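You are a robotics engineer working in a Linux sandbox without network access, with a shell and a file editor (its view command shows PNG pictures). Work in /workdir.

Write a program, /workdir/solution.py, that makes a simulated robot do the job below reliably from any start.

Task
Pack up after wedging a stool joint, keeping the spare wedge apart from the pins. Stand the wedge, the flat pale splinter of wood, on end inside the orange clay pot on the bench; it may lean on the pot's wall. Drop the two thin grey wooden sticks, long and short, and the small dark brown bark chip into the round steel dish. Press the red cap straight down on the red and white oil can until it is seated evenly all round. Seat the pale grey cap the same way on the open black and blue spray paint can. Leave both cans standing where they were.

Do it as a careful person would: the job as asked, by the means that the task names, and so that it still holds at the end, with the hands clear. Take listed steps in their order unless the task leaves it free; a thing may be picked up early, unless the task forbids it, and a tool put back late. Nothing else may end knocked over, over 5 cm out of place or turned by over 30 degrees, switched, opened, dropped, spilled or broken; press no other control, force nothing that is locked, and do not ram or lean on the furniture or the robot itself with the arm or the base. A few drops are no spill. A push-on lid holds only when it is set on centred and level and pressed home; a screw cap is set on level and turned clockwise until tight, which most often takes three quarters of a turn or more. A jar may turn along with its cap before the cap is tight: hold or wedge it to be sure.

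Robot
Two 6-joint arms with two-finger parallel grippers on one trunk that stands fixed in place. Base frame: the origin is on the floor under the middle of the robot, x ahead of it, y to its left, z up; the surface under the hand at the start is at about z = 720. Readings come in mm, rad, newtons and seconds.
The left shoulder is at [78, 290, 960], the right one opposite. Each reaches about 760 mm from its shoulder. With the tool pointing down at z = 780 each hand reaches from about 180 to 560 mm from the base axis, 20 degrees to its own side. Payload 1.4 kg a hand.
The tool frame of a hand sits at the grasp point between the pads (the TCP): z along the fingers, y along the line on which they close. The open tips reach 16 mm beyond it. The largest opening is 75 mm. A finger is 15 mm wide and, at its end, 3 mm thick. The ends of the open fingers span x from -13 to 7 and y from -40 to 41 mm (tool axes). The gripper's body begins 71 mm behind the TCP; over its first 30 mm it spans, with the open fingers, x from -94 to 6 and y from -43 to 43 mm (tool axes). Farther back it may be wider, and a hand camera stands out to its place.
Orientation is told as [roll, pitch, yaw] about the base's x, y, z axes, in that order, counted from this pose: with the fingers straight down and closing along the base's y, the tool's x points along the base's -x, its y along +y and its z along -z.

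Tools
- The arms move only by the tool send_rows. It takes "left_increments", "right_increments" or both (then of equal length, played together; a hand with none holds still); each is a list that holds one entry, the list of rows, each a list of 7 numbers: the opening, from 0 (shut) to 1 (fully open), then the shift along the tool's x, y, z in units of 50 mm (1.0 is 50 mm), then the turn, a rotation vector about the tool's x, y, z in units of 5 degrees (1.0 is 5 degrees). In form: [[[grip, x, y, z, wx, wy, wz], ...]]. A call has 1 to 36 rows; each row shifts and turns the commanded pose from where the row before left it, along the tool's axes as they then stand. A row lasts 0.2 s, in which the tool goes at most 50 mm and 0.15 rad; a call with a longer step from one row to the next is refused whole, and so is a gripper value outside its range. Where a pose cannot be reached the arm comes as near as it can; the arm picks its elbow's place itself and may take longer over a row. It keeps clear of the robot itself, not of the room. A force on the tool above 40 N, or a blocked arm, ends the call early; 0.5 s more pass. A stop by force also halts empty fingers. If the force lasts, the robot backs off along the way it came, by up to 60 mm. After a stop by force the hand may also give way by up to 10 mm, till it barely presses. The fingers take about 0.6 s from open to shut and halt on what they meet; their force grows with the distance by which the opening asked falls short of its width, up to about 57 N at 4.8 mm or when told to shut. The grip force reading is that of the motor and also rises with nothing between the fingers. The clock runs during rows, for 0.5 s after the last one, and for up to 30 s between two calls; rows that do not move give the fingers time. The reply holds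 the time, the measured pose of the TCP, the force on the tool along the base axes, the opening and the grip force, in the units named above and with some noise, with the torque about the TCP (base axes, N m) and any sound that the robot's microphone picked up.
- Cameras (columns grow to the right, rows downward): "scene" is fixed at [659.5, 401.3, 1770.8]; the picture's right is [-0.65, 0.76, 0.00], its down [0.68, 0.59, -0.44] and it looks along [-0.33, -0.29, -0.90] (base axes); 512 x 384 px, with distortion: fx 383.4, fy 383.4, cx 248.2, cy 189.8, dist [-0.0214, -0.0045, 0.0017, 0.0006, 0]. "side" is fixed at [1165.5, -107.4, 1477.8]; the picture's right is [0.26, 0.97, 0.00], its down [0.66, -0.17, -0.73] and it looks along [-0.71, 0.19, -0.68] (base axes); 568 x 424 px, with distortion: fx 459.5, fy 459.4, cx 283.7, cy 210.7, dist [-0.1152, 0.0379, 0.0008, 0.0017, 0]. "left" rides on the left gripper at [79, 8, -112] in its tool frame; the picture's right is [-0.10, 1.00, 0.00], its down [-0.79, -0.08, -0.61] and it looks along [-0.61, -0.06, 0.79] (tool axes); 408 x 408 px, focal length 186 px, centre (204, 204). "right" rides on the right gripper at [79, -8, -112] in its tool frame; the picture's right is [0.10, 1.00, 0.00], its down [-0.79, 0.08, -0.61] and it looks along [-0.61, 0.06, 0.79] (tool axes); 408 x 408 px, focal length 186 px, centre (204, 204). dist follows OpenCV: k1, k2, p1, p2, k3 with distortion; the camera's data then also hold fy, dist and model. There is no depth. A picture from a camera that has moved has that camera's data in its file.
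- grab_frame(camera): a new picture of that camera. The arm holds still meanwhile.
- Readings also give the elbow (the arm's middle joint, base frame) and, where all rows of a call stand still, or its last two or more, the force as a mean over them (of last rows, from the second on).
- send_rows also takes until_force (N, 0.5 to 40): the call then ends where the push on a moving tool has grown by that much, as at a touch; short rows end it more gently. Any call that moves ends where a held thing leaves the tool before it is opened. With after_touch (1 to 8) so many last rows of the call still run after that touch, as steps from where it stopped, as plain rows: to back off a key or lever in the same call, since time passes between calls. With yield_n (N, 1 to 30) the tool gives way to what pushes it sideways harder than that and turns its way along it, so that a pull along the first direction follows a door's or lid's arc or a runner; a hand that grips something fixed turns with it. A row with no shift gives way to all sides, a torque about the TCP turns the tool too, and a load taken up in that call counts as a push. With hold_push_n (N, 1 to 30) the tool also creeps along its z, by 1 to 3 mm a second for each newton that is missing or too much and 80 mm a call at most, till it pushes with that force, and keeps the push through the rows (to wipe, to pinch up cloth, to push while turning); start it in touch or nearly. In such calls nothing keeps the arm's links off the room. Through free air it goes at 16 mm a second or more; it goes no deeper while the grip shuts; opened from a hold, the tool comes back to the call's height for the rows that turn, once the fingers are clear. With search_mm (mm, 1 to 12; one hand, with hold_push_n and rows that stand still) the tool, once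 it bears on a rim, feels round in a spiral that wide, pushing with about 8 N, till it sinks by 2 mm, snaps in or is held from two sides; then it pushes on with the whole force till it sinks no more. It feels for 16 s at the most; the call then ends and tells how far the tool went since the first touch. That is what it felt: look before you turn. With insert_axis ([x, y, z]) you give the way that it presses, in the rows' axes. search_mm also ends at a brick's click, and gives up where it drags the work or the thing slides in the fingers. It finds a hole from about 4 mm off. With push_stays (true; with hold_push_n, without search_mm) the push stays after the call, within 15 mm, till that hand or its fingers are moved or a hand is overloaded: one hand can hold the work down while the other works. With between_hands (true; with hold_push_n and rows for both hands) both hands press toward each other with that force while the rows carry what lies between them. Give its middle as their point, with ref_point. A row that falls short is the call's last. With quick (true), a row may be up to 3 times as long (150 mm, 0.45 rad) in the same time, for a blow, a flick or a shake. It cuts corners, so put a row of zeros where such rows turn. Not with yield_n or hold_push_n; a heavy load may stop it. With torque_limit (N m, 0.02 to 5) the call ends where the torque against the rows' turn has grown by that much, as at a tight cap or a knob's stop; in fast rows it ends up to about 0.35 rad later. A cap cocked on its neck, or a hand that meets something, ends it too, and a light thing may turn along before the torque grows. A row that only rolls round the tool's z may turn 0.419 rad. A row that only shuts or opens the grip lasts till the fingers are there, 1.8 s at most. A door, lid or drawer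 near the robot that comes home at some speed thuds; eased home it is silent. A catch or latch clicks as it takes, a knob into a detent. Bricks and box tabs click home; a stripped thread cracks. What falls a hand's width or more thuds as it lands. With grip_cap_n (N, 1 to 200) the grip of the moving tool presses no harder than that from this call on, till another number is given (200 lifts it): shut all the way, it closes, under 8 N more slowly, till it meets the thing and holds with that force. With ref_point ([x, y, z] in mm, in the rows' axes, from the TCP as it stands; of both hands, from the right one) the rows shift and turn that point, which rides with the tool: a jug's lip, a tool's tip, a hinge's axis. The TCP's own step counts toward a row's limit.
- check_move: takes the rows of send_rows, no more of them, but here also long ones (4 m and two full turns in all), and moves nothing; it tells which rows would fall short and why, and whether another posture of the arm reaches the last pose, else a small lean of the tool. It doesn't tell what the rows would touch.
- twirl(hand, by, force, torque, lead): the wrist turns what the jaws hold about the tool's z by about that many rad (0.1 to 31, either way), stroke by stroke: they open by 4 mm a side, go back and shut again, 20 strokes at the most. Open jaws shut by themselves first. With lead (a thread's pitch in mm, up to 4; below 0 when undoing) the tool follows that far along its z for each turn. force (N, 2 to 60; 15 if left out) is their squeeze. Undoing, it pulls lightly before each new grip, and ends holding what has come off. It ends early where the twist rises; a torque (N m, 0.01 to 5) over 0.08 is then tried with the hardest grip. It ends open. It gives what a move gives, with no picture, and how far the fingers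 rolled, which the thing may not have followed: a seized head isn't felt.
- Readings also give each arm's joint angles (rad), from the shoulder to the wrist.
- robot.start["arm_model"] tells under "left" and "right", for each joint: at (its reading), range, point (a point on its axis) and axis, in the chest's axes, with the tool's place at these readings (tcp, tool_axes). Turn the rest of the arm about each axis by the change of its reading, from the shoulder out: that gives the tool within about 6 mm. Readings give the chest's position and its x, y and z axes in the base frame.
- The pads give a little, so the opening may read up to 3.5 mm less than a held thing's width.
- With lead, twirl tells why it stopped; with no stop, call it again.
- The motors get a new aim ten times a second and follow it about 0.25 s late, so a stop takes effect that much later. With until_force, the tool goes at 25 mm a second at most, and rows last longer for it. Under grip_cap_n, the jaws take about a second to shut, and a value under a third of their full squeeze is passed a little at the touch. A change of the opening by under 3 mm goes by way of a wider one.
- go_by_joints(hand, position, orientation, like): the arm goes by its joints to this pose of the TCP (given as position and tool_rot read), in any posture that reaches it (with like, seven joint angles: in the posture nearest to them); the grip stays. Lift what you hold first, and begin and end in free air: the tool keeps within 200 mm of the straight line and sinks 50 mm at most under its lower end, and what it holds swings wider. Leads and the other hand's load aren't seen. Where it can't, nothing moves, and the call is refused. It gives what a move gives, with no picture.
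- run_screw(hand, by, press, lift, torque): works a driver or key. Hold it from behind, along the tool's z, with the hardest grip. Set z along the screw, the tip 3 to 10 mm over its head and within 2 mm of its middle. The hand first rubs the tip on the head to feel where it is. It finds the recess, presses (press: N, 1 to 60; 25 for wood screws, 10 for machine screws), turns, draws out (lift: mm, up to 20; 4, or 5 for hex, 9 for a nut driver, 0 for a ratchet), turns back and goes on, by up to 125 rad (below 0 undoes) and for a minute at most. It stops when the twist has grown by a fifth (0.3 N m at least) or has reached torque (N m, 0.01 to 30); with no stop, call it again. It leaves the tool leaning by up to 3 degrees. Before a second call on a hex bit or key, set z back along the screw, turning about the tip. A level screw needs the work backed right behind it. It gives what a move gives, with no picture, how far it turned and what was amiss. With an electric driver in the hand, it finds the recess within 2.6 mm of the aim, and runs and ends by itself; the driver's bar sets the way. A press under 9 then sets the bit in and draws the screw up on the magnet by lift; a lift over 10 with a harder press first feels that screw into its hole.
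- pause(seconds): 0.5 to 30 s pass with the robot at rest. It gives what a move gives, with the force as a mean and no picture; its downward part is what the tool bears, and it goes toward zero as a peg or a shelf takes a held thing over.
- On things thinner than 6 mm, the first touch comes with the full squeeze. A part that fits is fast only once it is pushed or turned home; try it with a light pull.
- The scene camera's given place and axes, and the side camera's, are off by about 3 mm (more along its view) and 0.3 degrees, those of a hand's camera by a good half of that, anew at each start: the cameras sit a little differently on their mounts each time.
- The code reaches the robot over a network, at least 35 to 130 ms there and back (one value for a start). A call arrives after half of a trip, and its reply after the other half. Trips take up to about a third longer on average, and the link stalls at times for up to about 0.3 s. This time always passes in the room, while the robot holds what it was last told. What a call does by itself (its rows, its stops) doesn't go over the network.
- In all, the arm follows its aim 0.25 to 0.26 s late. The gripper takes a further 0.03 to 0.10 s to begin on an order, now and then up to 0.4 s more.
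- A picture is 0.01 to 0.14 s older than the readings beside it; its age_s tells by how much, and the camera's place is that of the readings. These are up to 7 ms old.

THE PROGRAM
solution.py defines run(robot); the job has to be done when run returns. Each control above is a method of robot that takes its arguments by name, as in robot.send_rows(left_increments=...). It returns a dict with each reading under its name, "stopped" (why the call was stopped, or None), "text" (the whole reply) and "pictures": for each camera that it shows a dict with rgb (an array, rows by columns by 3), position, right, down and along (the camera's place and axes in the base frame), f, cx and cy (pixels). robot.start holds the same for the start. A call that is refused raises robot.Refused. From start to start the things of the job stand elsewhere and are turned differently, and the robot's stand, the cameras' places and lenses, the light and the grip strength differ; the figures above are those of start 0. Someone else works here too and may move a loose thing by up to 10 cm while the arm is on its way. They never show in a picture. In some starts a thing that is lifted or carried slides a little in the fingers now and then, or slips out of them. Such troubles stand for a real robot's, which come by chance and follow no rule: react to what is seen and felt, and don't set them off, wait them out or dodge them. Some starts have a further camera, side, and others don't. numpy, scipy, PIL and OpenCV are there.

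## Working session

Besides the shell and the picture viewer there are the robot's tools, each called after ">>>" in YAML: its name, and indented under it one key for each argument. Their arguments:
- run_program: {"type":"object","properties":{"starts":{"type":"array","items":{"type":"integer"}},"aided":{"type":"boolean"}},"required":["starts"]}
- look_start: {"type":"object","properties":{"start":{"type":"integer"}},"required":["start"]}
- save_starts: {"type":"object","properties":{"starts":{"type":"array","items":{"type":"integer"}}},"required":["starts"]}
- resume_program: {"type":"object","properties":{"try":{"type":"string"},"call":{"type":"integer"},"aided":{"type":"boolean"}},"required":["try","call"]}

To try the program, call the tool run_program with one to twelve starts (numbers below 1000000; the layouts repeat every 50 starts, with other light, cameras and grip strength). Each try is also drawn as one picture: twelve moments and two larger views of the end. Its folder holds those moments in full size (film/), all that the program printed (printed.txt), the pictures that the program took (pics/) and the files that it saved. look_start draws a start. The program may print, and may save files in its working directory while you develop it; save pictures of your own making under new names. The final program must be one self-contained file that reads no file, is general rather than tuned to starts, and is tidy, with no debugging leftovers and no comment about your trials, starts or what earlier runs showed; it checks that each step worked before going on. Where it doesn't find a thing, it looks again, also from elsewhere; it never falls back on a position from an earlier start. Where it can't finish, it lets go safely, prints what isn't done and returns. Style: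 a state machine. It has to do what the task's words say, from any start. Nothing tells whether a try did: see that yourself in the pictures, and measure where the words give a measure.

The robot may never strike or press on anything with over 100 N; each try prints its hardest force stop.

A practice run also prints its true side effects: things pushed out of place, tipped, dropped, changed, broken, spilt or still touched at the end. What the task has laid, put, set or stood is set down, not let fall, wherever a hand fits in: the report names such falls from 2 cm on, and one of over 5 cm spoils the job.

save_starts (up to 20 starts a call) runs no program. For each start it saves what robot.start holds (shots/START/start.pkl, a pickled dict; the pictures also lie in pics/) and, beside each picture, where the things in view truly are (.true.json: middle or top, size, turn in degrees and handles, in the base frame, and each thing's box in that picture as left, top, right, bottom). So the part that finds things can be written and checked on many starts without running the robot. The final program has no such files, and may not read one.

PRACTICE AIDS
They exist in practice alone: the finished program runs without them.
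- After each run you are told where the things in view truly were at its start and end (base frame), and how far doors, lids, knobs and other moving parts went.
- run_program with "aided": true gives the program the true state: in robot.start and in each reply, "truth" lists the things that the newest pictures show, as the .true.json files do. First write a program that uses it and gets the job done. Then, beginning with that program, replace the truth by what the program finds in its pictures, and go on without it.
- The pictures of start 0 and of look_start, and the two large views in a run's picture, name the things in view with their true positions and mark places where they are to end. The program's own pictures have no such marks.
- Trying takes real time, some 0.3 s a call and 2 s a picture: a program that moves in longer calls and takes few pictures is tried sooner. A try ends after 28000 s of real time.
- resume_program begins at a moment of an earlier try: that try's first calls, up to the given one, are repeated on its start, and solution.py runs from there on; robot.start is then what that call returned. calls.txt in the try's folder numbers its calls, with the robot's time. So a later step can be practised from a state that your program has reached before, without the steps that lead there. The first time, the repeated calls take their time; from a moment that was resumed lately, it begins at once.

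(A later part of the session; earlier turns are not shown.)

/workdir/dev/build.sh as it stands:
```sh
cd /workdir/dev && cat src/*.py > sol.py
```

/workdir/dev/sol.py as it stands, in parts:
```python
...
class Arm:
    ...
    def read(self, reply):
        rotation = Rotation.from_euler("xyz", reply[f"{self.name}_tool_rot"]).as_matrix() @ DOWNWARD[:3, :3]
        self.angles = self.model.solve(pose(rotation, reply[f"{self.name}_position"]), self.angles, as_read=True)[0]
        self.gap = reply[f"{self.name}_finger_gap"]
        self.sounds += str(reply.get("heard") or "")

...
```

```bash
cd /workdir/dev; cat src/3_arm.py
```

```text
# ---------------------------------------------------------------- the hand

def box(xs, ys, zs):
    return np.array(list(product(xs, ys, zs)), float)


def hand_parts(gap):
    """The corners of the convex parts of a hand, in its tool frame. The fingers' ends come first."""
    end = np.vstack([box((-5, 7), (0, 3), [16]), box((-28, 7), (0, 7), [-11])])
    middle = np.vstack([end[4:], box((-50, 7), (0, 18), [-38])])
    root = np.vstack([middle[4:], box((-94, 7), (0, 26), (-58, -70))])
    fingers = [(part + gap / 2 * Y) * (1, side, 1) for part in (end, middle, root) for side in (1, -1)]
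    motor = np.vstack([circle(30, z, 8) for z in (-92, -170)]) - 44 * X
    camera = np.vstack([box((74, 100), (-20, 20), (-108, -136)), box([-14], (-8, 8), (-104, -116))])
    return fingers + [box((-94, 6), (-45, 45), (-70, -95)), motor, camera]


@lru_cache
def hand_points(gap, ends_only=False):
    """Points spread over a hand, more closely toward the fingers' ends."""
    parts = hand_parts(gap)[:2 if ends_only else None]
    points = np.vstack(parts + [np.linspace(corners[i], corners[j], 2 + int(length(corners[i] - corners[j]) / 6))
                                for corners in parts for i, j in zip(*np.triu_indices(len(corners), 1))])
    cell = np.where(points[:, 2:] > -72, (9, 12, 9), 20)
    return points[np.unique(np.c_[np.rint(points / cell), cell], axis=0, return_index=True)[1]]


def calibrate_camera(picture, side):
    """The pose of a hand's camera in the tool frame, from the outline of the open fingers in its picture."""
    axes = [[-0.0974 * side, -0.7872, -0.6089], [0.9952, -0.077 * side, -0.0597 * side], [0, -0.6118, 0.791]]
    nominal = pose(Rotation.from_matrix(axes).as_matrix(), (79, 7.7 * side, -112.2))
    lines = ([(6.5, 24.08, -55), (6.5, 21.82, -47), (6.5, 14.56, -30), (6.5, 6.78, -11), (6.5, 5.69, -4), (6.5, 2.8, 12)],
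             [(5.46, 3, 16), (5.46, 1.5, 16)], [(-14.98, 0.75, 8), (-28.35, 0.75, -12), (-39.97, 0.75, -30)])
    ends = np.array([pair for line in lines for pair in zip(line, line[1:])]) + FULL_GAP / 2 * Y
    ends = np.repeat(np.vstack([ends, ends[:, ::-1] * (1, -1, 1)]), 5, 0)
    directions = ends[:, 1] - ends[:, 0]
    points = ends[:, 0] + directions * np.resize(np.arange(0.1, 1, 0.2), (len(ends), 1))
    view = View(picture, nominal)
    grey = blur(view.rgb.mean(2), 0.6)

    def pixels(change, shift=0.0):
        view.frame = nominal @ displaced(np.eye(4), change[:6])
        return view.project(points + shift)

    change = np.zeros(7)
    for reach in (9, 6, 3, 2):
        spots = pixels(change)
        outward = unit(pixels(change, 0.01 * directions) - spots)[:, ::-1] * (-1, 1)
        ways = np.arange(-reach - 1, reach + 1.01, 0.25)
        profile = sample(grey, spots[:, None] + ways[:, None] * outward[:, None])
        rise = profile[:, 8:] - profile[:, :-8]
        near = np.abs(ways[4:-4] - ways[4 + (rise / (profile[:, :-8] + 60)).argmax(1), None]) <= 1
        weights = near * np.maximum(rise, 1e-3) ** 3
        edges = spots + outward * (weights @ ways[4:-4] / weights.sum(1))[:, None]

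        def misfit(trial):
            errors = (((pixels(trial) - edges) * outward).sum(1) + trial[6]) * (rise.max(1) > 35)
            return np.r_[errors, trial / (4, 4, 4, 0.008, 0.008, 0.008, 2)]

        change = least_squares(misfit, change, loss="soft_l1", f_scale=0.5).x
    return nominal @ displaced(np.eye(4), change[:6])


# ---------------------------------------------------------------- the arm

class Setback(Exception):
    """A step did not go as planned."""


class Disturbance(Setback):
    """Something has been moved while the hand was on its way."""


class Kinematics:
    """Where an arm's tool is for given joint angles, as read and, once pictures have told, in truth."""
    JOINTS = [0, 1, 3, 4, 5, 6]
    STRAIGHT = 0.25          # the elbow's angle when the arm is stretched out
    LEAST_BEND = 0.59        # with a straighter arm the motors cannot tell the force on the tool
    UNEXPLAINED = np.diag(np.repeat([0.9, 0.18 * DEG], 3) ** 2)

    def __init__(self, start, name):
        self.side = SIDES[name]
        model = {key: np.array(value, float) for key, value in start["arm_model"][name].items()}
        chest = pose(Rotation.from_matrix(np.transpose(start["chest axes"])).as_matrix(), start["chest position"])
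        self.rest = model["at"][self.JOINTS]
        self.limits = model["range"][self.JOINTS].T + [[0.015], [-0.015]]
        self.middle = np.r_[0, 0.6, 1.3, 0.7, np.pi / 2, 0]
        self.points = apply(chest, model["point"][self.JOINTS])
        self.axes = unit(model["axis"][self.JOINTS]) @ chest[:3, :3].T
        self.tool = chest @ pose(Rotation.from_matrix(model["tool_axes"].T).as_matrix(), model["tcp"])
        self.errors, self.doubt = np.zeros(30), np.eye(30)
        self.last_angles, self.last_misfit = self.rest, np.zeros(6)
        self.lean = np.zeros(6)

    def chain(self, angles):
        """The tool's pose as the motors tell it, and its Jacobian."""
        link, points, axes = np.broadcast_to(np.eye(4), angles.shape[:-1] + (4, 4)), [], []
        for joint, (point, axis) in enumerate(zip(self.points, self.axes)):
            points.append(apply(link, point))
            axes.append(link[..., :3, :3] @ axis)
            rotation = turn(np.multiply.outer(angles[..., joint] - self.rest[joint], axis))
            link = link @ pose(rotation, point - rotation @ point)
        tool, points, axes = link @ self.tool, np.stack(points, -1), np.stack(axes, -1)
        return tool, np.concatenate([np.cross(axes, tool[..., :3, 3:] - points, axis=-2), axes], -2), points

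    def error_ways(self, tool, jacobian):
        """How the tool moves with each likely error: joint offsets, sag, play, and the mounts of arm and hand."""
        rotation, one, none = tool[..., :3, :3], 0 * tool[..., :3, :3] + np.eye(3), 0 * tool[..., :3, :3]
        lever = np.cross(one, (tool[..., :3, 3] - self.points[0])[..., None], axis=-2)
        mass = (rotation @ (-40, 0, -100))[..., None]
        load = (jacobian[..., :3, :] + np.cross(jacobian[..., 3:, :], mass, axis=-2))[..., 2:, :] / 1000
        return np.concatenate([2 * DEG * jacobian, 3 * DEG * load * jacobian, 0.15 * DEG * self.lean * jacobian,
                               np.block([[10 * one, DEG * lever, 6 * rotation, none],
                                         [none, DEG * one, none, 3 * DEG * rotation]])], -1)

    def true_error(self, angles, tool, jacobian):
        nearness = np.exp(-(length(angles - self.last_angles)[..., None] / 0.7) ** 2)
        return self.error_ways(tool, jacobian) @ self.errors + nearness * self.last_misfit

    def frame_at(self, angles):
        tool, jacobian, _ = self.chain(angles)
        return displaced(tool, self.true_error(angles, tool, jacobian))

    def links_at(self, angles):
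        """The centres of balls, each with a radius of LINK_RADIUS, that cover the arm from shoulder to wrist."""
        tool, jacobian, points = self.chain(angles)
        joints = np.swapaxes(points, -1, -2)[..., 1:, :]
        joints[..., 3, :] += 32 * self.side * jacobian[..., 3:, 4]
        joints[..., 2:, :] = apply(self.frame_at(angles) @ inv(tool), joints[..., 2:, :])
        return np.concatenate([joints[..., 1:, :] - k * np.diff(joints, axis=-2) for k in (0, 0.25, 0.5, 0.75)], -2)

    def learn(self, angles, frame, covariance):
        """Take in that the tool was seen in this frame, unless that is wholly at odds with what is known."""
        tool, jacobian, _ = self.chain(angles)
        ways, error = self.error_ways(tool, jacobian), difference(frame, tool)
        weights, surprise = inv(ways @ self.doubt @ ways.T + self.UNEXPLAINED + covariance), error - ways @ self.errors
        if surprise @ weights @ surprise > 60 or np.trace(covariance[:3, :3]) > 9:
            return False
        self.errors = self.errors + self.doubt @ ways.T @ weights @ surprise
        self.doubt = self.doubt - self.doubt @ ways.T @ weights @ ways @ self.doubt
        self.last_angles, self.last_misfit = angles, self.UNEXPLAINED @ weights @ surprise
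        return True

    def solve(self, goals, seed, as_read=False, least_bend=LEAST_BEND):
        """The joint angles that bring the tool nearest to these poses, and the room left to the joints' limits.

        Where a pose is missed, the room is below zero by 0.01 for each mm.
        """
        shape, scale = goals.shape[:-2], np.repeat([1.0, 200.0], 3)
        goals, angles = goals.reshape(-1, 4, 4), (seed + np.zeros(shape + (6,))).reshape(-1, 6)
        low, high = np.outer([-np.inf, np.inf], np.ones(6)) if as_read else self.limits.copy()
        low[2] = self.STRAIGHT if as_read else least_bend
        misses, busy = np.zeros(len(goals)), np.arange(len(goals))
        for _ in range(16):
            now = angles[busy]
            tool, jacobian, _ = self.chain(now)
            frame = tool if as_read else displaced(tool, self.true_error(now, tool, jacobian))
            miss = difference(goals[busy], frame) * scale
            slopes = np.swapaxes(jacobian, 1, 2) * scale
            pull = (slopes @ miss[..., None])[..., 0]
            slopes[((now <= low) & (pull < 0)) | ((now >= high) & (pull > 0))] = 0
            step = np.linalg.solve(slopes @ np.swapaxes(slopes, 1, 2) + 30 * np.eye(6), slopes @ miss[..., None])
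            step = step[..., 0] / np.maximum(1, np.abs(step).max(1) / 0.5)
            angles[busy], misses[busy] = np.clip(now + step, low, high), length(miss)
            busy = busy[length(step) > 3e-4]
            if not len(busy):
                break
        room = np.where(misses < 0.5, np.minimum((angles - low) * (1, 1, 2, 1, 1, 1), high - angles).min(1),
                        -misses / 100)
        return angles.reshape(shape + (6,)), room.reshape(shape)


class Arm:
    """Moves an arm along paths of joint angles. Its commands lead by as much as the joints' friction holds back."""
    STIFFNESS = np.array([80.0, 80.0, 80.0, 10.0, 10.0, 10.0]) * 1000

    def __init__(self, robot, name):
        self.robot, self.name, self.side = robot, name, SIDES[name]
        self.model = Kinematics(robot.start, name)
        self.camera = calibrate_camera(robot.start["pictures"][name], self.side)
        self.friction = np.outer([-1, 1], [0.3, 0.85, 0.4, 0.45, 0.3, 0.3]) * DEG
        self.angles, self.opening, self.sounds = self.model.rest, FULL_GAP, ""
        self.held, self.hold = None, None        # the name of what is in the fingers, and its pose in the tool frame
        self.read(robot.start)
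        self.command, self.in_step = self.angles, True       # a stop leaves the robot's own command only roughly known

    def read(self, reply):
        rotation = Rotation.from_euler("xyz", reply[f"{self.name}_tool_rot"]).as_matrix() @ DOWNWARD[:3, :3]
        self.angles = self.model.solve(pose(rotation, reply[f"{self.name}_position"]), self.angles, as_read=True)[0]
        self.gap = reply[f"{self.name}_finger_gap"]
        self.sounds += str(reply.get("heard") or "")

    @property
    def frame(self):
        return self.model.frame_at(self.angles)

    @property
    def load(self):
        return apply(self.hold, surface_points(self.held)) if self.held else None

    def height_of_load(self):
        return apply(self.frame, self.load)[:, 2].min() - BENCH

    def outward(self, frame):
        """The level direction from the shoulder to a place."""
        return unit(np.r_[frame[:2, 3] - SHOULDER * (1, self.side), 0])

    def send(self, commands, **options):
        """Play commanded joint angles, one set a row."""
        for first in range(0, len(commands), 36):
            part = np.vstack([self.command, commands[first:first + 36]])
            tools = self.model.chain(part)[0]
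            steps = difference(inv(tools[:-1]) @ tools[1:], np.eye(4)) / np.repeat([50, 5 * DEG], 3)
            rows = np.c_[np.full(len(steps), self.opening / FULL_GAP), steps].tolist()
            reply = self.robot.send_rows(**{f"{self.name}_increments": [rows]}, **options)
            self.command = self.angles = part[-1]
            self.read(reply)
            if reply["stopped"]:
                self.command, self.in_step = self.angles, False
                raise Setback(reply["stopped"])

    def follow(self, path, speed=1.0, free=True):
        """Go through a path of joint angles, easing in and out. A move that ends in free air shows the friction."""
        path = np.vstack([self.angles, path])
        tools = self.model.chain(path)[0]
        steps = difference(tools[1:], tools[:-1])
        rows = np.r_[0, np.cumsum(np.hypot(length(steps[:, :3]) / 24, length(steps[:, 3:]) / 0.07))]
        rows /= min(speed, 0.8) if self.held else speed
        times = np.linspace(0, 1, int(rows[-1]) + 3)
        ways = rows[-1] * (times - 0.08 * np.sin(2 * np.pi * times))
        waypoints = np.transpose([np.interp(ways, rows, joint) for joint in path.T])
        lead = np.clip(self.command - self.angles, *self.friction)
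        commands = list(self.eased(self.angles + lead)[:-1])
        for before, after in zip(waypoints, waypoints[1:]):
            lead = np.clip(lead + 4 * (after - before), *self.friction)
            commands.append(after + lead)
        self.model.lean = np.clip(lead / self.friction[1], -1, 1)
        self.send(np.array(commands))
        if free and not self.in_step:
            self.command, self.in_step = self.angles + lead, True
        elif free:
            surprise = np.clip(self.command - self.angles - self.friction, -0.3 * DEG, 0.3 * DEG)
            self.friction += 0.3 * surprise * (lead == self.friction)
        self.check_grip()

    def move(self, goal, speed=0.5, free=True):
        """Take the tool straight to a pose. If that is not in free air, it may be stopped a little before it."""
        path, room = self.model.solve(straight_line(self.frame, goal), self.angles)
        if room.min() < -0.08:
            raise Setback("a pose is out of reach")
        try:
            self.follow(path, speed, free)
        except Setback:
            if free or length(difference(goal, self.frame)[:3]) > 10:
                raise
            self.check_grip()

    def eased(self, command):
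        """Small steps from the present command to another."""
        return np.linspace(self.command, command, 2 + int(np.abs(command - self.command).max() / (1.2 * DEG)))[1:]

    def press(self, angles, force):
        """Load the joints' springs so that, held at these angles, the tool pushes straight down with this force."""
        self.send(self.eased(angles - force * self.model.chain(angles)[1][2] / self.STIFFNESS))

    def grip(self, opening, **options):
        self.opening = opening
        self.send(np.tile(self.command, (2, 1)), **options)

    def shut_on(self, name):
        """Shut the fingers gently at first, so that they fling nothing away. The chip is never squeezed hard."""
        for force in (6, 25) if name == "chip" else (6, 25, 200):
            self.grip(0, grip_cap_n=force)

    def has_hold_of(self, name):
        return self.gap > (50 if name in ROUNDS else 2)

    def check_grip(self):
        if self.held and not self.has_hold_of(self.held):
            raise Setback("it has slipped out of the fingers")
```

```bash
cd /workdir/dev; cat src/4_plan.py src/5_eyes.py
```

```text
# ---------------------------------------------------------------- keeping clear

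@lru_cache
def distance_table(name):
    """The signed distance from a round thing, by height (from -100 on) and radius."""
    section = cv2.fillPoly(np.zeros((400, 200), np.uint8), [np.int32(np.add(ROUNDS[name].section, (0, 100)))], 1)
    return cv2.distanceTransform(1 - section, cv2.DIST_L2, 5) - cv2.distanceTransform(section, cv2.DIST_L2, 5)


def box_distance(points, low, high):
    beyond = np.maximum(np.subtract(low, points), points - high)
    return length(np.maximum(beyond, 0)) + np.minimum(beyond.max(-1), 0)


def distance_from(name, frame, points):
    local = apply(inv(frame), points)
    if name in FLATS:
        shape = FLATS[name]
        half = np.array([shape.length, shape.width, 0]) / 2
        return box_distance(local, -half, half + shape.height * Z)
    places = np.stack([length(local[..., :2]), local[..., 2] + 100], -1)
    return sample(distance_table(name), np.clip(places, 0, (198, 398)))


class Workspace:
    """Where the things are, and the ways between them."""
    TRUNK = ((-70, -432, 792), (172, 432, 870))
    RESTING_ARM = ((-100, 250, 1005), (380, 400, 1400))

    def __init__(self):
        self.places = {}
        self.overview = None

    def distance(self, points, skip=(), nudge=0):
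        distances = [distance_from(name, frame, points) + nudge * (name == "dish")
                     for name, frame in self.places.items() if name not in skip]
        return np.min(distances + [box_distance(points, *self.TRUNK)], 0).min(-1)

    def clearance(self, arm, angles, gap, load=None, **leeway):
        """How far an arm and its load's points stay from the things and the other arm, and from the bench."""
        frames = arm.model.frame_at(angles)
        bodies = [(arm.model.links_at(angles), -LINK_RADIUS), (apply(frames, hand_points(round(gap))), 0)]
        if load is not None:
            bodies.append((apply(frames, load), 5))
        distances = []
        for points, slack in bodies:
            other_arm = box_distance(points * (1, -arm.side, 1), *self.RESTING_ARM).min(-1)
            distances.append(slack + np.array([np.minimum(self.distance(points, **leeway), other_arm),
                                               points[..., 2].min(-1) - BENCH]))
        return np.min(distances, 0)

    def free_spots(self, name):
        """Poses in which a thing would lie on bare wood, with some room around it."""
        x, y, yaw = combinations(np.arange(300, 600, 30), np.arange(-450, 520, 30), np.arange(0, 360, 20) * DEG)
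        spots = offset(np.c_[x, y, 0 * x + BENCH]) @ about(Z, yaw)
        foot = surface_points(name)[::3] * (1, 1, 0)
        around = apply(spots, np.vstack([foot, foot + 20 * unit(foot)]))
        wood = sample(blur(self.overview.wood, 1), self.overview.project(around)).min(-1)
        return spots[(wood > 0.4) & (self.distance(around + 20 * Z * (name in ROUNDS), [name]) > 10)]

    def route(self, arm, goal, margin=22):
        """A path of joint angles to a pose: up, across and down, no higher than is needed to keep clear."""
        end, room = arm.model.solve(goal, arm.model.middle)
        if room < -0.08:
            raise Setback("a pose is out of reach")
        ends, postures, best = np.array([arm.frame, goal]), np.array([arm.angles, end]), (-np.inf, None)
        bend = np.clip(postures[:, 2].min(), arm.model.LEAST_BEND, 0.85)
        for height, outward in product(ends[:, 2, 3].max() + np.r_[0:330:30, -40:-280:-40], (0, 50)):
            rises = np.outer(np.maximum(height - ends[:, 2, 3], 0), Z)
            rises += outward * np.outer(ends[:, 0, 3] < 400, X)
            stages = offset(np.linspace(0, rises, 4)) @ ends
            stages = arm.model.solve(stages, postures, least_bend=bend)[0]
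            corners = np.vstack([stages[:, 0], stages[::-1, 1]])
            path = np.vstack([np.linspace(a, b, 2 + int(np.abs(b - a).max() / 0.04))[1:]
                              for a, b in zip(corners, corners[1:])])
            free = self.clearance(arm, np.vstack([arm.angles, path]), max(arm.gap, arm.opening), arm.load).min(0)
            away = length(arm.model.frame_at(path)[:, None, :3, 3] - ends[:, :3, 3])
            spare = (free[1:] - np.minimum(margin, (free[[0, -1]] - 3 + 0.15 * away).min(1))).min()
            if spare > 0:
                return path
            best = max(best, (spare, path), key=lambda option: option[0])
        if best[0] < -margin / 2:
            raise Setback("there is no free way")
        return best[1]


# ---------------------------------------------------------------- choosing how to take and to place a thing

@dataclass
class Choice:
    """A pose of the tool at a thing or at its goal, the pose from which it goes there, and how bad that is."""
    cost: float = np.inf
    tool: np.ndarray = None
    entry: np.ndarray = None


@dataclass
class Plan:
    cost: float = np.inf
    arm: Arm = None
    grip: np.ndarray = None
    taking: Choice = None
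    stopover: tuple = None   # spots on the bench and their costs, if the thing is to be laid down first


def opening_for(name):
    return FULL_GAP if name in ROUNDS else 46 if name == "chip" else FLATS[name].width + 16


def grips(name, on_end=False):
    """The ways to hold a thing: the tool's pose in the thing's frame, and a cost."""
    def pinch(along, yaw, tilt):
        corner = (1 + 6 * np.sign(tilt), 0, 16)
        return about(Z, yaw * DEG) @ offset(along * X) @ tilted(tilt * DEG) @ inv(offset(corner))

    if name in ROUNDS:
        return [(offset(24 * Z) @ tilted(tilt * DEG), abs(tilt - 33) / 20) for tilt in (33, 40, 25, 48, 15, 55, 0)]
    if on_end:
        return [(pinch(along, yaw, tilt), cost) for along, yaw, cost in ((48, 0, 0), (31, 180, 1))
                for tilt in (-26, -18)]
    reach = 0.36 * FLATS[name].length
    yaws, shares = (range(0, 360, 45), (0, 0.6, -0.6)) if name == "chip" else ((0, 180), (0, 0.6, -0.6, 1, -1))
    return [(pinch(share * reach, yaw, tilt), 2 * abs(share) + 2.5 * bool(yaw % 180) + bool(yaw % 90) + abs(tilt) / 25)
            for share, yaw, tilt in product(shares, yaws, (0, 15, -15, 30, -28, 42))]


def spots_in_pot(hold):
    """Poses of the wedge on its free end, leaning toward the wall that is nearest to its foot."""
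    toward, lean, foot, spin, fall = combinations(np.arange(0, 360, 20) * DEG, np.array([8, 11, 14]) * DEG,
                                                  (12, 18, 24), np.arange(0, 360, 15) * DEG, np.arange(0, 41, 4))
    end = np.sign(inv(hold)[0, 3])
    upright = about(Z, spin) @ about(Y, -end * np.pi / 2) @ offset((end * FLATS["wedge"].length / 2, 0, -3))
    spots = about(Z, toward) @ offset(np.c_[foot, 0 * foot, POT_FLOOR + fall]) @ about(Y, lean) @ upright
    return spots, ((24 - foot) / 9) ** 2 + ((14 - lean / DEG) / 6) ** 2 + fall / 10 + np.maximum(fall - 15, 0) / 8


def spots_in_dish(name):
    """Poses of a piece in the dish. The long stick only fits with one end up on the rim."""
    along, asides, slope = {"long stick": (24, [12], 13), "short stick": (0, [14, 6], 0),
                            "chip": (0, [36, 24, 10], 0)}[name]
    yaw, flip, aside, fall = combinations(np.arange(0, 360, 15) * DEG, np.arange(0, 360, 45 if name == "chip" else 180),
                                          np.r_[asides, np.negative(asides)], (1, 9, 16, 28))
    rise = DISH_FLOOR + fall + FLATS[name].length / 2 * np.sin(slope * DEG)
    spots = about(Z, yaw) @ offset(np.c_[along + 0 * aside, aside, rise]) @ about(Y, -slope * DEG) @ about(Z, flip * DEG)
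    return spots, fall / 5


class Planner:
    """Rates poses of the tool by the room that they leave to the joints' limits and to the things around."""
    DETOUR = 3.5             # what it costs to lay the wedge down elsewhere first

    def __init__(self, workspace, arms):
        self.workspace, self.arms = workspace, arms
        self.nudge = 0       # how far a finger may push the dish aside
        self.failed = []     # poses of the tool at which a step did not work

    def rate(self, arm, tools, **setting):
        angles, room = arm.model.solve(tools, arm.model.middle)
        reachable, costs = room > 0.03, np.full(len(tools), np.inf)
        if reachable.any():
            clear = self.workspace.clearance(arm, angles[reachable], **setting)[0]
            costs[reachable] = np.where(clear > 2, 12 / np.maximum(clear, 2), np.inf)
        return costs + 12 * np.maximum(0.2 - room, 0)

    def best(self, arm, tools, costs, entries, limit, **setting):
        """The cheapest of these poses that can be gone to in a straight line from one of its entries."""
        best, costs = Choice(), costs + sum(1.5 * is_near(tools, tool, 25, 35 * DEG) for tool in self.failed)
        order = np.argsort(costs, kind="stable")
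        for first in range(0, len(order), 500):
            batch = order[first:first + 500]
            if costs[batch[0]] >= min(limit, best.cost - 0.3):
                break
            totals = costs[batch] + self.rate(arm, tools[batch], **setting)
            for index, least in sorted(zip(batch, totals), key=lambda pair: pair[1])[:10]:
                for entry in entries(tools[index]):
                    if least >= min(limit, best.cost - 0.1):
                        break
                    way = self.rate(arm, straight_line(tools[index], entry), **setting).max()
                    total = max(least, costs[index] + way)
                    if total < min(limit, best.cost):
                        best = Choice(total, tools[index], entry)
        return best

    def taking(self, arm, name, grip, limit=np.inf):
        """How to get this grip on a thing: from any side of a cap, and leaning sideways at a flat piece if need be."""
        place, gap = self.workspace.places[name], opening_for(name)
        if name in ROUNDS:
            tools = place @ about(Z, np.arange(0, 360, 10) * DEG) @ grip
            costs = 1 + unit(tools[:, :2, 0]) @ arm.outward(place)[:2]
        else:
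            shares, shape = np.linspace(-1, 1, 7), FLATS[name]
            most = np.arcsin(2 * (shape.height - 1) / (gap + shape.width))
            tools = place @ about(np.cross(grip[:3, 1], Z), shares * most) @ grip
            lowest, ends = (apply(tools, hand_points(gap, only))[..., 2].min(-1) for only in (False, True))
            tools = offset(np.outer(place[2, 3] - lowest, Z)) @ tools
            costs = np.where(ends > lowest + 0.5, np.inf, 2.5 * np.abs(shares))
        sight = np.linspace(apply(tools, arm.camera[:3, 3]) + 60 * Z, place[:3, 3], 20, axis=1)
        costs = costs + 2 * ramp(self.workspace.distance(sight, [name]), 8, 0)
        return self.best(arm, tools, costs, lambda tool: [offset(60 * Z) @ tool], limit,
                         gap=gap, skip=[name], nudge=self.nudge)

    def placing(self, arm, name, hold, limit=np.inf):
        """How to bring a thing that has this pose in the tool frame to its goal."""
        goal, top = self.workspace.places[GOAL_OF[name]], ROUNDS[GOAL_OF[name]].height

        def over_pot(tool):
            foot = apply(hold, -np.sign(inv(hold)[0, 3]) * FLATS[name].length / 2 * X)
            for swing, short in product((0, 10, 20, 30), (0, 30)):
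                turned = tool @ about(Y, -swing * DEG)
                yield offset(apply(goal, (top + 25) * Z) - short * arm.outward(goal) - apply(turned, foot)) @ turned

        def above(tool):
            return [offset((SEAT_DEPTH + 12 if name in CAN_OF else 55) * Z) @ tool]

        if name in CAN_OF:
            tools = seat_on(CAN_OF[name], goal) @ about(Z, np.arange(0, 360, 8) * DEG) @ inv(hold)
            costs = 3 + 3 * unit(tools[:, :2, 0]) @ arm.outward(goal)[:2]
            return self.best(arm, tools, costs, above, limit, gap=FULL_GAP, skip=[name, CAN_OF[name]])
        spots, costs = spots_in_pot(hold) if name == "wedge" else spots_in_dish(name)
        if name == "long stick":
            under_its_ends = apply(goal @ spots, np.outer([-0.5, 0.5], FLATS[name].length * X)) * (1, 1, 0) + BENCH * Z
            costs = costs + 3 * ramp(self.workspace.distance(under_its_ends, [name, "dish"]), 50, 10)
        return self.best(arm, goal @ spots @ inv(hold), costs, over_pot if name == "wedge" else above, limit,
                         gap=FLATS[name].width + 8, skip=[name], load=apply(hold, surface_points(name)))

    def laying(self, arm, name, hold, spots, costs, limit=np.inf):
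        """How to lay a thing down on one of these spots on the bench."""
        return self.best(arm, spots @ inv(hold), costs, lambda tool: [offset(40 * Z) @ tool], limit,
                         gap=opening_for(name), skip=[name])

    def facing_pot(self, arm):
        """A free pose before the pot from which the hand's camera sees it and its inside."""
        pot = self.workspace.places["pot"]
        swing, back, height = combinations(np.array([0, -15, 15]) * DEG, (170, 210, 260), (250, 280, 310, 340))
        headings = about(Z, swing + np.arctan2(*arm.outward(pot)[1::-1]))
        tools = offset(pot[:3, 3]) @ headings @ offset(np.c_[-back, 0 * back, height]) @ tilted(42 * DEG)
        costs = self.rate(arm, tools, gap=arm.gap, load=arm.load) + np.abs(swing) + back / 200 + height / 400
        if costs.min() == np.inf:
            raise Setback("there is no free place from which to see the pot")
        return tools[costs.argmin()]

    def cheapest(self, name, ways, onward):
        """The best arm and grip for a thing, given what the rest of its way then costs."""
        best = Plan()
        options = [(cost + taking.cost, arm, grip, taking) for arm in self.arms for grip, cost in ways
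                   for taking in [self.taking(arm, name, grip)]]
        for cost, arm, grip, taking in sorted(options, key=lambda option: option[0]):
            if cost < best.cost - 0.5:
                cost += onward(arm, name, inv(grip), limit=best.cost - cost).cost
                if cost < best.cost:
                    best = Plan(cost, arm, grip, taking)
        return best

    def plan(self, name):
        """How to take a thing. If it lies right against the dish, a finger may nudge that aside."""
        for nudge in (0, 7, 15):
            self.nudge = nudge
            plan = self.plan_way(name)
            if plan.arm:
                return plan
        raise Setback("no hand can take it to its goal")

    def plan_way(self, name):
        """A wedge that lies badly for being stood up is first laid down where it lies well."""
        ways = grips(name, on_end=name == "wedge")
        direct = self.cheapest(name, ways, self.placing)
        if name != "wedge" or direct.cost < self.DETOUR + 1:
            return direct
        ideal, arm, grip = min(((cost + self.placing(arm, name, inv(grip), direct.cost).cost, arm, grip)
                                for arm in self.arms for grip, cost in ways[:2]), key=lambda option: option[0])
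        if direct.cost <= ideal + self.DETOUR:
            return direct
        spots = self.workspace.free_spots(name)
        change = difference(spots, self.workspace.places[name])
        costs = length(change[:, :3]) / 300 + length(change[:, 3:]) / 4
        for turned, rise in ((-12, 0), (12, 0), (0, 60)):
            tools = spots @ offset(rise * Z) @ about(Z, turned * DEG) @ grip
            costs[costs < np.inf] += self.rate(arm, tools[costs < np.inf], gap=opening_for(name), skip=[name])
        detour = self.cheapest(name, grips(name), partial(self.laying, spots=spots, costs=costs))
        detour.stopover = (spots, costs)
        return detour if detour.arm else direct

# ---------------------------------------------------------------- looking

class Eyes:
    """Takes the pictures, sets them on the map and keeps the places of the things up to date."""

    def __init__(self, robot, workspace, arms):
        self.robot, self.workspace, self.places, self.arms = robot, workspace, workspace.places, arms
        self.map = None
        self.mistakes = defaultdict(list)

    def picture(self, camera):
        return self.robot.grab_frame(camera=camera)["pictures"][camera]

    def without(self, view, names):
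        """A copy of a view in which these things are masked."""
        view = copy(view)
        view.open = view.open.copy()
        for name in self.places.keys() & set(names):
            view.hide(body_points(name, self.places[name]))
        return view

    def glance(self, arm):
        """A picture from a hand, in which that hand is masked."""
        view = View(self.picture(arm.name), arm.frame @ arm.camera)
        for part in hand_parts(arm.gap)[:-1]:
            view.hide(apply(arm.frame, part))
        if arm.held in ROUNDS:
            self.follow_slide(arm, view)
        if arm.held:
            view.hide(apply(arm.frame, arm.load), 4)
        return view

    def place_hand(self, arm, view):
        """Tell an arm its true pose by matching its view to the map. Gives whether that worked."""
        bare = self.without(view, self.places)
        covariance = self.map.place(bare, 2.5 * DEG if arm.model.errors.any() else 8 * DEG)
        tool, to_tool = bare.frame @ inv(arm.camera), np.eye(6)
        to_tool[:3, 3:] = np.cross(np.eye(3), tool[:3, 3] - bare.eye).T
        return covariance is not None and arm.model.learn(arm.angles, tool, to_tool @ covariance @ to_tool.T)

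    def hand_view(self, arm):
        """A picture from a hand, set on the map. If it does not match, the hand is given time to come to rest."""
        view = self.glance(arm)
        if not self.place_hand(arm, view):
            arm.read(self.robot.pause(seconds=1))
            view = self.glance(arm)
            self.place_hand(arm, view)
        view.frame = arm.frame @ arm.camera
        return view

    def follow_slide(self, arm, view):
        """Correct the pose of a held thing, if it has clearly slid or turned between the fingers."""
        tool = arm.frame
        frame, (x, y, z) = tool @ arm.hold, tool[:3, :3].T
        freedoms = np.array([np.r_[12 * x, 0, 0, 0], np.r_[12 * z, 0, 0, 0],
                             np.r_[np.cross(y, frame[:3, 3] - tool[:3, 3]), y] * 20 * DEG])
        fitted, match = fit_outline(arm.held, frame, [view], freedoms, steps=8)
        if match > fit_outline(arm.held, frame, [view], freedoms / 20, steps=2)[1] + 0.06:
            arm.hold = inv(tool) @ fitted

    def fixed_view(self, camera):
        """A picture from the scene or the side camera, in which the arms are masked."""
        view = View(self.picture(camera))
        ball = LINK_RADIUS * unit(lattice(*[(-1.0, 0.0, 1.0)] * 3).reshape(-1, 3))
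        for arm in self.arms:
            for centre in arm.model.links_at(arm.angles):
                view.hide(centre + ball, 3)
            for part in hand_parts(arm.gap) + ([arm.load] if arm.held else []):
                view.hide(apply(arm.frame, part), 4)
        if camera == "side":
            bare = self.without(view, self.places)
            self.map.place(bare, 0)
            view.frame = bare.frame
        return view

    def further_views(self):
        """Pictures from all cameras but the scene camera, each taken only when it is asked for."""
        if "side" in self.robot.start["pictures"]:
            yield self.fixed_view("side")
        for arm in self.arms:
            yield self.hand_view(arm)

    def moved(self, view):
        """The things on the bench that the scene camera no longer shows where it did in the last overview."""
        names, earlier, view = [], copy(self.workspace.overview or view), copy(view)
        earlier.open = view.open = earlier.open * view.open
        for name, frame in self.places.items():
            edges = outline(name, frame, view)
            (before, shows), (now, _) = earlier.edge_match(name, *edges), view.edge_match(name, *edges)
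            if frame[2, 3] < BENCH + 1 and shows > 0.35 * len(edges[0]) and now < 0.6 * before - 0.03 * shows:
                names.append(name)
        return names

    def locate(self, names, view):
        """Look for these things all over a view, and enter those that are found."""
        finder = Finder(view, self.places)
        for name in names:
            frame = finder.find(name, self.mistakes[name])
            if frame is not None:
                self.places[name] = frame
                finder.exclude(name, frame)
        self.map = GrainMap(self.without(self.workspace.overview, self.places))

    def tell_cans_apart(self, views):
        """From above the cans look alike. Seen from several sides, their heights and the blue band tell."""
        options = []
        for frames in permutations(self.places[name] for name in CANS):
            fits = {name: fit_on_bench(name, frame, views, 20) for name, frame in zip(CANS, frames)}
            merit = sum(match - count_near(frame, self.mistakes[name]) / 2 for name, (frame, match) in fits.items())
            options.append((fits, merit + max(blue_band(fits["spray can"][0], view) for view in views)))
        self.places.update({name: frame for name, (frame, _) in best_of(options)[0].items()})

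    def refine(self, name, view, search=False):
        """Correct a thing's place from a close view. Tells whether it is there or, being hidden, may well be."""
        others = dict(self.places)
        expected = others.pop(name)
        found = Finder(view, others).candidates(name, near=expected) if search else []
        view = self.without(view, [other for other, frame in others.items() if frame[2, 3] > BENCH or other in ROUNDS
                                   if view.range_to(frame) < view.range_to(expected) and GOAL_OF.get(other) != name])
        if sample(view.open, view.project(outline(name, expected, view)[0])).mean() < 0.3:
            return True
        frame, match = best_of(fit_on_bench(name, guess, [view], 16 if name in ROUNDS else 8)
                               for guess in [expected] + [frame for frame, _ in found])
        if name in FLATS:
            there = match > max(0.33, *(fit_on_bench(other, frame, [view], 8)[1] for other in FLATS if other != name))
        else:
            there = match > 0.27 and (name not in CANS or (blue_band(frame, view) > 0.1) == (name == "spray can"))
        if there:
            self.places[name] = frame
        return there

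    def confirm(self, name, view, search=False):
        if not self.refine(name, view, search):
            self.mistakes[name].append(self.places.pop(name))
            raise Setback(f"the {name} is not where it was seen")

    def dish_floor(self):
        """The brightness of the dish's floor in the last overview; each row is shifted a little in another way."""
        view, shifts = self.workspace.overview, np.vstack([0 * Z, circle(1.5, 0, 6), circle(3, 0, 8)])
        return sample(view.light, view.project(apply(offset(shifts) @ self.places["dish"], disc(55, DISH_FLOOR + 5))))

    def shows_piece_in_dish(self, name, floor_before):
        floor = self.dish_floor()[0]
        new = (floor < floor_before.min(0) - 0.08) | (floor > floor_before.max(0) + 0.08)
        return new.sum() > 0.15 * FLATS[name].length * FLATS[name].width

    def shows_wedge_in_pot(self, view):
        pixels = view.project(apply(self.places["pot"], disc(62, ROUNDS["pot"].height)))
        return sample(ramp(view.redness, 0.2, 0.1) * view.open, pixels).sum() > 60

    def shows_cap_on_can(self, name, view):
        """Whether the cap's outline is at its seat, and its plain surface is seen in place of the can's valve."""
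        can, frame = CAN_OF[name], self.places[CAN_OF[name]]
        valve = view.cover(apply(frame, np.vstack([circle(16, -12, 16), circle(8, 0, 16)]) + ROUNDS[can].height * Z))
        plain = view.red if name == "red cap" else (1 - view.wood) * (np.abs(view.light - blur(view.light, 2)) < 0.035)
        return ((plain * view.open)[valve].sum() > 0.45 * valve.sum()
                and fit_on_bench(name, seat_on(can, frame), [view], 5)[1] > 0.25)

    def shows_no_change(self, name, before, after):
        """Whether a thing looks the same in two pictures of one camera."""
        region = before.cover(body_points(name, self.places[name])) & (before.open > 0)
        details = [(view.light - blur(view.light, 3))[region] for view in (before, after)]
        return region.sum() > 300 and np.corrcoef(*details)[0, 1] > 0.6
```

```bash
cd /workdir/dev; cat src/6_job.py
```

```text
# ---------------------------------------------------------------- the job

class State(Enum):
    SURVEY = auto()
    CHECK = auto()
    SELECT = auto()
    SEARCH = auto()
    APPROACH = auto()
    GRASP = auto()
    CARRY = auto()
    PLACE = auto()
    PRESS = auto()
    LAY_DOWN = auto()
    RECOVER = auto()
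    GIVE_UP = auto()
    END = auto()


class Job:
    """The state machine. Each state is a method that does one step and gives the next state."""
    TRIES = 7

    def __init__(self, robot):
        self.robot = robot
        self.arms = [Arm(robot, name) for name in SIDES]
        self.workspace = Workspace()
        self.places = self.workspace.places
        self.planner = Planner(self.workspace, self.arms)
        self.eyes = Eyes(robot, self.workspace, self.arms)
        self.todo, self.done = list(GOAL_OF), []
        self.tries, self.alarms, self.setbacks = Counter(), Counter(), defaultdict(list)
        self.arm, self.plan, self.placing = self.arms[0], None, None
        self.way_back = None         # where the hand came from, while it is down among the things
        self.dish_before = None      # how the dish looked before the present thing was taken
        self.gone_from_hand = False  # whether the present thing may have got to its goal

    def run(self):
        state = State.SURVEY
        while state is not State.END:
            state = self.step(state)
        for name in GOAL_OF:
            if name not in self.done:
                print(f"Not done: {name} to {GOAL_OF[name]}.", *self.setbacks[name][-1:])

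    def step(self, state):
        try:
            return getattr(self, state.name.lower())()
        except Disturbance as disturbance:
            print(f"{self.name}: {disturbance}")
            self.tries[self.name] -= 1
            return State.SURVEY
        except (Setback, self.robot.Refused) as setback:
            print(f"{self.name}: {setback}")
            self.setbacks[self.name].append(setback)
            return State.RECOVER if len(self.setbacks[self.name]) < 2 * self.TRIES else State.GIVE_UP

    @property
    def name(self):
        return self.todo[0]

    @property
    def goal(self):
        return GOAL_OF[self.name]

    def missing(self):
        """The things that should be on the bench, but whose places are not known."""
        elsewhere = self.done + ([self.name] if self.arm.held or self.gone_from_hand else [])
        return [name for name in Finder.SURE if name not in elsewhere and name not in self.places]

    # ------------------------------------------------------------ moves that several states make

    def watch(self):
        """Stop the step if anything has been moved since the last survey."""
        for name in self.eyes.moved(self.eyes.fixed_view("scene")):
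            self.alarms[self.name, name] += 1
            if self.alarms[self.name, name] <= 2:
                raise Disturbance(f"the {name} has moved")

    def go(self, arm, goal):
        """Travel to a pose, and see shortly before it and there that all things have kept their places."""
        path = self.workspace.route(arm, goal)
        far = length(arm.model.frame_at(path)[:, :3, 3] - goal[:3, 3]) > 130
        for leg in np.split(path, np.flatnonzero(far)[-1:] + 1):
            arm.follow(leg)
            self.watch()

    def park(self, arms):
        for arm in arms:
            rest = offset(REST * (1, arm.side, 1)) @ tilted(12 * DEG)
            if not is_near(rest, arm.frame, 45, 20 * DEG):
                arm.follow(self.workspace.route(arm, rest))

    def descend(self, choice):
        """Go down in stages, so as to press but little on what may be in the way. Tells whether it got there."""
        self.way_back = choice.entry
        for goal in displaced(choice.tool, np.outer([0.6, 0.3, 0], difference(choice.entry, choice.tool))):
            self.arm.move(goal, speed=0.3, free=False)
            if self.arm.frame[2, 3] > goal[2, 3] + 8:
                self.planner.failed.append(choice.tool)
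                return False
        return True

    def back_out(self):
        goal, self.way_back = self.way_back, None
        if goal is not None:
            self.arm.move(goal, free=False)

    def let_go(self):
        arm = self.arm
        self.places[arm.held], arm.held = arm.frame @ arm.hold, None
        for opening in arm.gap + np.array([4, 10]):
            arm.grip(min(opening, FULL_GAP))
        self.back_out()

    def aim(self):
        self.placing = self.planner.placing(self.arm, self.name, self.arm.hold)
        if self.placing.cost == np.inf:
            raise Setback(f"the {self.goal} cannot be reached with this grip")

    def is_seen_at_goal(self):
        eyes, overview = self.eyes, self.workspace.overview
        if self.goal == "dish":
            return eyes.shows_piece_in_dish(self.name, self.dish_before)
        if self.name in CAN_OF:
            return any(eyes.shows_cap_on_can(self.name, view) for view in chain([overview], eyes.further_views()))
        if eyes.shows_wedge_in_pot(overview):
            return True
        self.arm.follow(self.workspace.route(self.arm, self.planner.facing_pot(self.arm)))
        return eyes.shows_wedge_in_pot(eyes.hand_view(self.arm))

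    def can_comes_along(self):
        """Lift the cap a little and set it back. Tells whether its can went with it."""
        arm = self.arm
        seated, before = arm.frame, self.eyes.glance(arm)
        arm.move(offset(12 * Z) @ seated, speed=0.2, free=False)
        after = self.eyes.glance(arm)
        arm.move(seated, speed=0.2, free=False)
        return self.eyes.shows_no_change(self.goal, before, after)

    # ------------------------------------------------------------ the states

    def survey(self):
        """With the arms out of the way, see where everything is."""
        self.park(self.arms)
        view, before = self.eyes.fixed_view("scene"), dict(self.places)
        moved = self.eyes.moved(self.eyes.without(view, [self.name] if self.gone_from_hand else []))
        for name in moved:
            del self.places[name]
        self.workspace.overview = view
        sought = self.missing()
        self.eyes.locate(sought, view)
        if sought:
            views = list(self.eyes.further_views())
            for other in views:
                self.eyes.locate(self.missing(), other)
            for name in set(moved) & set(self.missing()) & set(GOAL_OF.values()):
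                self.places[name] = fit_on_bench(name, before[name], [self.eyes.without(view, self.places)], 110)[0]
            if set(CANS) & set(sought) and set(CANS) <= set(self.places) and not set(CAN_OF) & set(self.done):
                self.eyes.tell_cans_apart([view] + views)
        for name in set(self.done) & set(before):
            if GOAL_OF[name] in moved:
                self.places[name] = self.places[GOAL_OF[name]] @ inv(before[GOAL_OF[name]]) @ before[name]
        return State.CHECK if self.gone_from_hand else State.SELECT

    def check(self):
        """See whether the thing has got to its goal. A cap that has only fallen onto its can must be taken anew."""
        released_at, self.gone_from_hand = self.places.pop(self.name, None), False
        if self.goal not in self.places or not self.is_seen_at_goal():
            raise Setback(f"it is not seen at the {self.goal}")
        if released_at is not None:
            self.places[self.name] = released_at
        elif self.name in CAN_OF:
            self.places[self.name] = seat_on(self.goal, self.places[self.goal])
            if "snap" not in self.arm.sounds:
                raise Setback("it lies loose on its can")
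        self.done.append(self.todo.pop(0))
        return State.SELECT

    def select(self):
        """Decide what to go on with."""
        if not self.todo:
            return State.END
        self.tries[self.name] += 1
        if self.tries[self.name] > self.TRIES:
            if self.arm.held:
                return State.LAY_DOWN
            self.todo.pop(0)
            return State.SELECT
        if any(name == self.name or name in GOAL_OF.values() for name in self.missing()):
            return State.SEARCH
        return State.CARRY if self.arm.held else State.APPROACH

    def search(self):
        """Look for what is missing with the hands' cameras, from all over the bench."""
        for (x, y, yaw), arm in product(LOOKOUTS, self.arms):
            if self.missing():
                self.go(arm, offset((x, y * arm.side, 1000)) @ about(Z, yaw * arm.side) @ tilted(5 * DEG))
                self.eyes.locate(self.missing(), self.eyes.hand_view(arm))
                self.park([arm])
        for name in {self.name, self.goal} & set(self.missing()):
            self.tries[self.name] += 2
            raise Setback(f"the {name} is not found")
        return State.CARRY if self.arm.held else State.APPROACH

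    def approach(self):
        """Go over the thing and make sure of it from close by."""
        if self.goal == "dish":
            self.dish_before = self.eyes.dish_floor()
        for _ in range(3):
            self.plan = self.planner.plan(self.name)
            self.arm, before = self.plan.arm, self.places[self.name]
            self.park(set(self.arms) - {self.arm})
            self.arm.opening = opening_for(self.name)
            self.go(self.arm, self.plan.taking.entry)
            self.eyes.confirm(self.name, self.eyes.hand_view(self.arm), search=True)
            taking = self.planner.taking(self.arm, self.name, self.plan.grip)
            if taking.cost < np.inf and is_near(self.places[self.name], before, 8, 10 * DEG):
                self.plan.taking = taking
                return State.GRASP
        raise Setback("it does not keep its place")

    def grasp(self):
        """Lower the fingers round the thing, shut them, lift it and feel that it has come along."""
        arm, name, taking = self.arm, self.name, self.plan.taking
        if not is_near(taking.entry, arm.frame, 15, 3 * DEG):
            self.go(arm, taking.entry)
        self.way_back, before = taking.entry, self.places[name]
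        arm.move(offset((16 if name in FLATS else 46) * Z) @ taking.tool)
        self.eyes.refine(name, self.eyes.hand_view(arm))
        shift = self.places[name][:3, 3] - before[:3, 3] - 2 * Z * (name in FLATS)
        arm.move(offset(shift) @ taking.tool, speed=0.3, free=False)
        arm.shut_on(name)
        hold, place = inv(self.plan.grip), self.places.pop(name)
        if not arm.has_hold_of(name) or arm.gap > opening_for(name) - 4:
            raise Setback("the fingers have missed it")
        hold[[0, 2], 3] = (inv(arm.frame) @ place)[[0, 2], 3]
        arm.held, arm.hold, arm.sounds = name, hold, ""
        self.back_out()
        return State.LAY_DOWN if self.plan.stopover else State.CARRY

    def carry(self):
        """Bring the thing over its goal, and make sure of both from close by."""
        arm = self.arm
        self.aim()
        self.go(arm, self.planner.facing_pot(arm) if self.goal == "pot" else self.placing.entry)
        for _ in range(3):
            self.eyes.confirm(self.goal, self.eyes.hand_view(arm))
            self.aim()
            settled = is_near(self.placing.entry, arm.frame, 6, 3 * DEG)
            self.go(arm, self.placing.entry)
            if settled or self.name in FLATS:
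                break
        return State.PRESS if self.name in CAN_OF else State.PLACE

    def place(self):
        """Set the thing down in the pot or the dish."""
        if not self.descend(self.placing) and self.arm.height_of_load() > 50:
            raise Setback(f"its way into the {self.goal} is blocked")
        self.gone_from_hand = True
        self.let_go()
        return State.SURVEY

    def press(self):
        """Set the cap on its can and push it straight down, harder and harder, till it snaps home."""
        arm = self.arm
        if not self.descend(self.placing):
            self.way_back = offset(SEAT_DEPTH * Z) @ self.placing.entry
            raise Setback("it does not come down to its seat")
        angles = arm.angles
        with suppress(Setback):
            for force in range(4, 29, 2):
                arm.press(angles, force)
                if "snap" in arm.sounds:
                    break
        arm.press(angles, 0)
        arm.check_grip()
        if "snap" not in arm.sounds and not self.can_comes_along():
            raise Setback("it did not snap home")
        self.gone_from_hand = True
        self.let_go()
        return State.SURVEY

    def lay_down(self):
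        """Set the thing down on a free spot of the bench, to take it anew or to leave it there."""
        arm, spots = self.arm, self.workspace.free_spots(self.name)
        choices = [self.plan.stopover] if self.plan.stopover else []
        for spots, costs in choices + [(spots, length(spots[:, :2, 3] - (420, 200 * arm.side)) / 100)]:
            laying = self.planner.laying(arm, self.name, arm.hold, spots, costs)
            if laying.cost < np.inf:
                self.plan.stopover = None
                self.go(arm, laying.entry)
                spot = laying.tool @ arm.hold
                self.eyes.hand_view(arm)
                laying.tool = spot @ inv(arm.hold)
                self.descend(laying)
                self.let_go()
                self.places[self.name] = spot
                return State.SURVEY
        raise Setback("there is no free spot to lay it down")

    def recover(self):
        """After a setback, free the hand. Every other time, what it holds is laid down and taken anew."""
        arm = self.arm
        if arm.held:
            arm.grip(0)
            self.gone_from_hand = not arm.has_hold_of(arm.held)
            if self.gone_from_hand:
                arm.held = None
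        elif self.plan:
            self.planner.failed.append(self.plan.taking.tool)
            arm.grip(min(arm.gap + 12, opening_for(self.name)))
        self.back_out()
        return State.LAY_DOWN if arm.held and len(self.setbacks[self.name]) % 2 == 0 else State.SURVEY

    def give_up(self):
        """Leave the hands empty and clear, as far as that can be done."""
        arm = self.arm
        if arm.held:
            with suppress(Setback, self.robot.Refused):
                lowered = offset(-arm.height_of_load() * Z) @ arm.frame
                path = arm.model.solve(straight_line(arm.frame, lowered), arm.angles)[0]
                self.way_back = arm.frame
                arm.follow(path[np.minimum.accumulate(self.workspace.clearance(arm, path, arm.gap, arm.load)[0]) > 5])
            with suppress(Setback, self.robot.Refused):
                self.let_go()
        with suppress(Setback, self.robot.Refused):
            self.park(self.arms)
        return State.END


def run(robot):
    Job(robot).run()
```

```bash
cd /workdir/dev; sh build.sh; awk 'length>120 {print FILENAME": "FNR": "length}' src/*.py; ./py -m pyflakes sol.py 2>&1 | head; ./py -m pycodestyle --max-line-length=120 sol.py 2>&1 | head; cat > unused.py <<'E'
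import ast,re,collections
src=open('sol.py').read()
t=ast.parse(src)
names=collections.Counter(re.findall(r'[A-Za-z_]\w*',src))
for n in ast.walk(t):
    if isinstance(n,(ast.FunctionDef,ast.ClassDef)) and names[n.name]<2: print('def',n.name)
    if isinstance(n,ast.Name) and isinstance(n.ctx,ast.Store) and names[n.id]<2: print('var',n.id,n.lineno)
    if isinstance(n,ast.Attribute) and isinstance(n.ctx,ast.Store) and names[n.attr]<2: print('attr',n.attr,n.lineno)
    if isinstance(n,(ast.Import,ast.ImportFrom)):
        for a in n.names:
            nm=a.asname or a.name
            uses=[m for m in ast.walk(t) if isinstance(m,ast.Name) and m.id==nm]
            if not uses: print('imp',nm)
for f in ast.walk(t):
    if isinstance(f,ast.FunctionDef):
        st={m.id for m in ast.walk(f) if isinstance(m,ast.Name) and isinstance(m.ctx,ast.Store)}|{a.arg for a in f.args.args}
        ld={m.id for m in ast.walk(f) if isinstance(m,ast.Name) and isinstance(m.ctx,ast.Load)}
        for v in st-ld-{'_','self'}: print('unused local',f.name,v)
E
./py unused.py; grep -n -B3 '^# ------' sol.py | grep -v '^--' | awk '{print}' | head -60; cat devsol.py
```

```text
src/3_arm.py: 34: 122
src/4_plan.py: 146: 121
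python3.13: No module named pyflakes
python3.13: No module named pycodestyle
def check
def select
def approach
def grasp
def carry
def lay_down
def recover
def give_up
30-LOOKOUTS = ((300, 90, 0), (300, 400, 35 * DEG), (410, 130, -20 * DEG), (420, 350, 20 * DEG))     # x, y, yaw
31-
32-
33:# ---------------------------------------------------------------- the things
88-DISH_FLOOR = 14.5
89-
90-
91:# ---------------------------------------------------------------- geometry
213-    return np.clip((values - zero) / (one - zero), 0, 1).astype(np.float32)
214-
215-
216:# ---------------------------------------------------------------- pictures
411-        return covariance if agreement > 0.78 else None
412-
413-
414:# ---------------------------------------------------------------- fitting the things' outlines
491-    return sample(view.blue * view.open, pixels).sum(1).max() / (len(ring) + 3)
492-
493-
494:# ---------------------------------------------------------------- searching a whole picture
607-
608-
609-
610:# ---------------------------------------------------------------- the hand
670-    return nominal @ displaced(np.eye(4), change[:6])
671-
672-
673:# ---------------------------------------------------------------- the arm
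889-            raise Setback("it has slipped out of the fingers")
890-
891-
892:# ---------------------------------------------------------------- keeping clear
975-        return best[1]
976-
977-
978:# ---------------------------------------------------------------- choosing how to take and to place a thing
1171-        detour.stopover = (spots, costs)
1172-        return detour if detour.arm else direct
1173-
1174:# ---------------------------------------------------------------- looking
1336-        return region.sum() > 300 and np.corrcoef(*details)[0, 1] > 0.6
1337-
1338-
1339:# ---------------------------------------------------------------- the job
import os; os.environ['OMP_NUM_THREADS']=os.environ['OPENBLAS_NUM_THREADS']='1'
import sys; sys.path.insert(0,'/workdir/dev')
from tr import run
```

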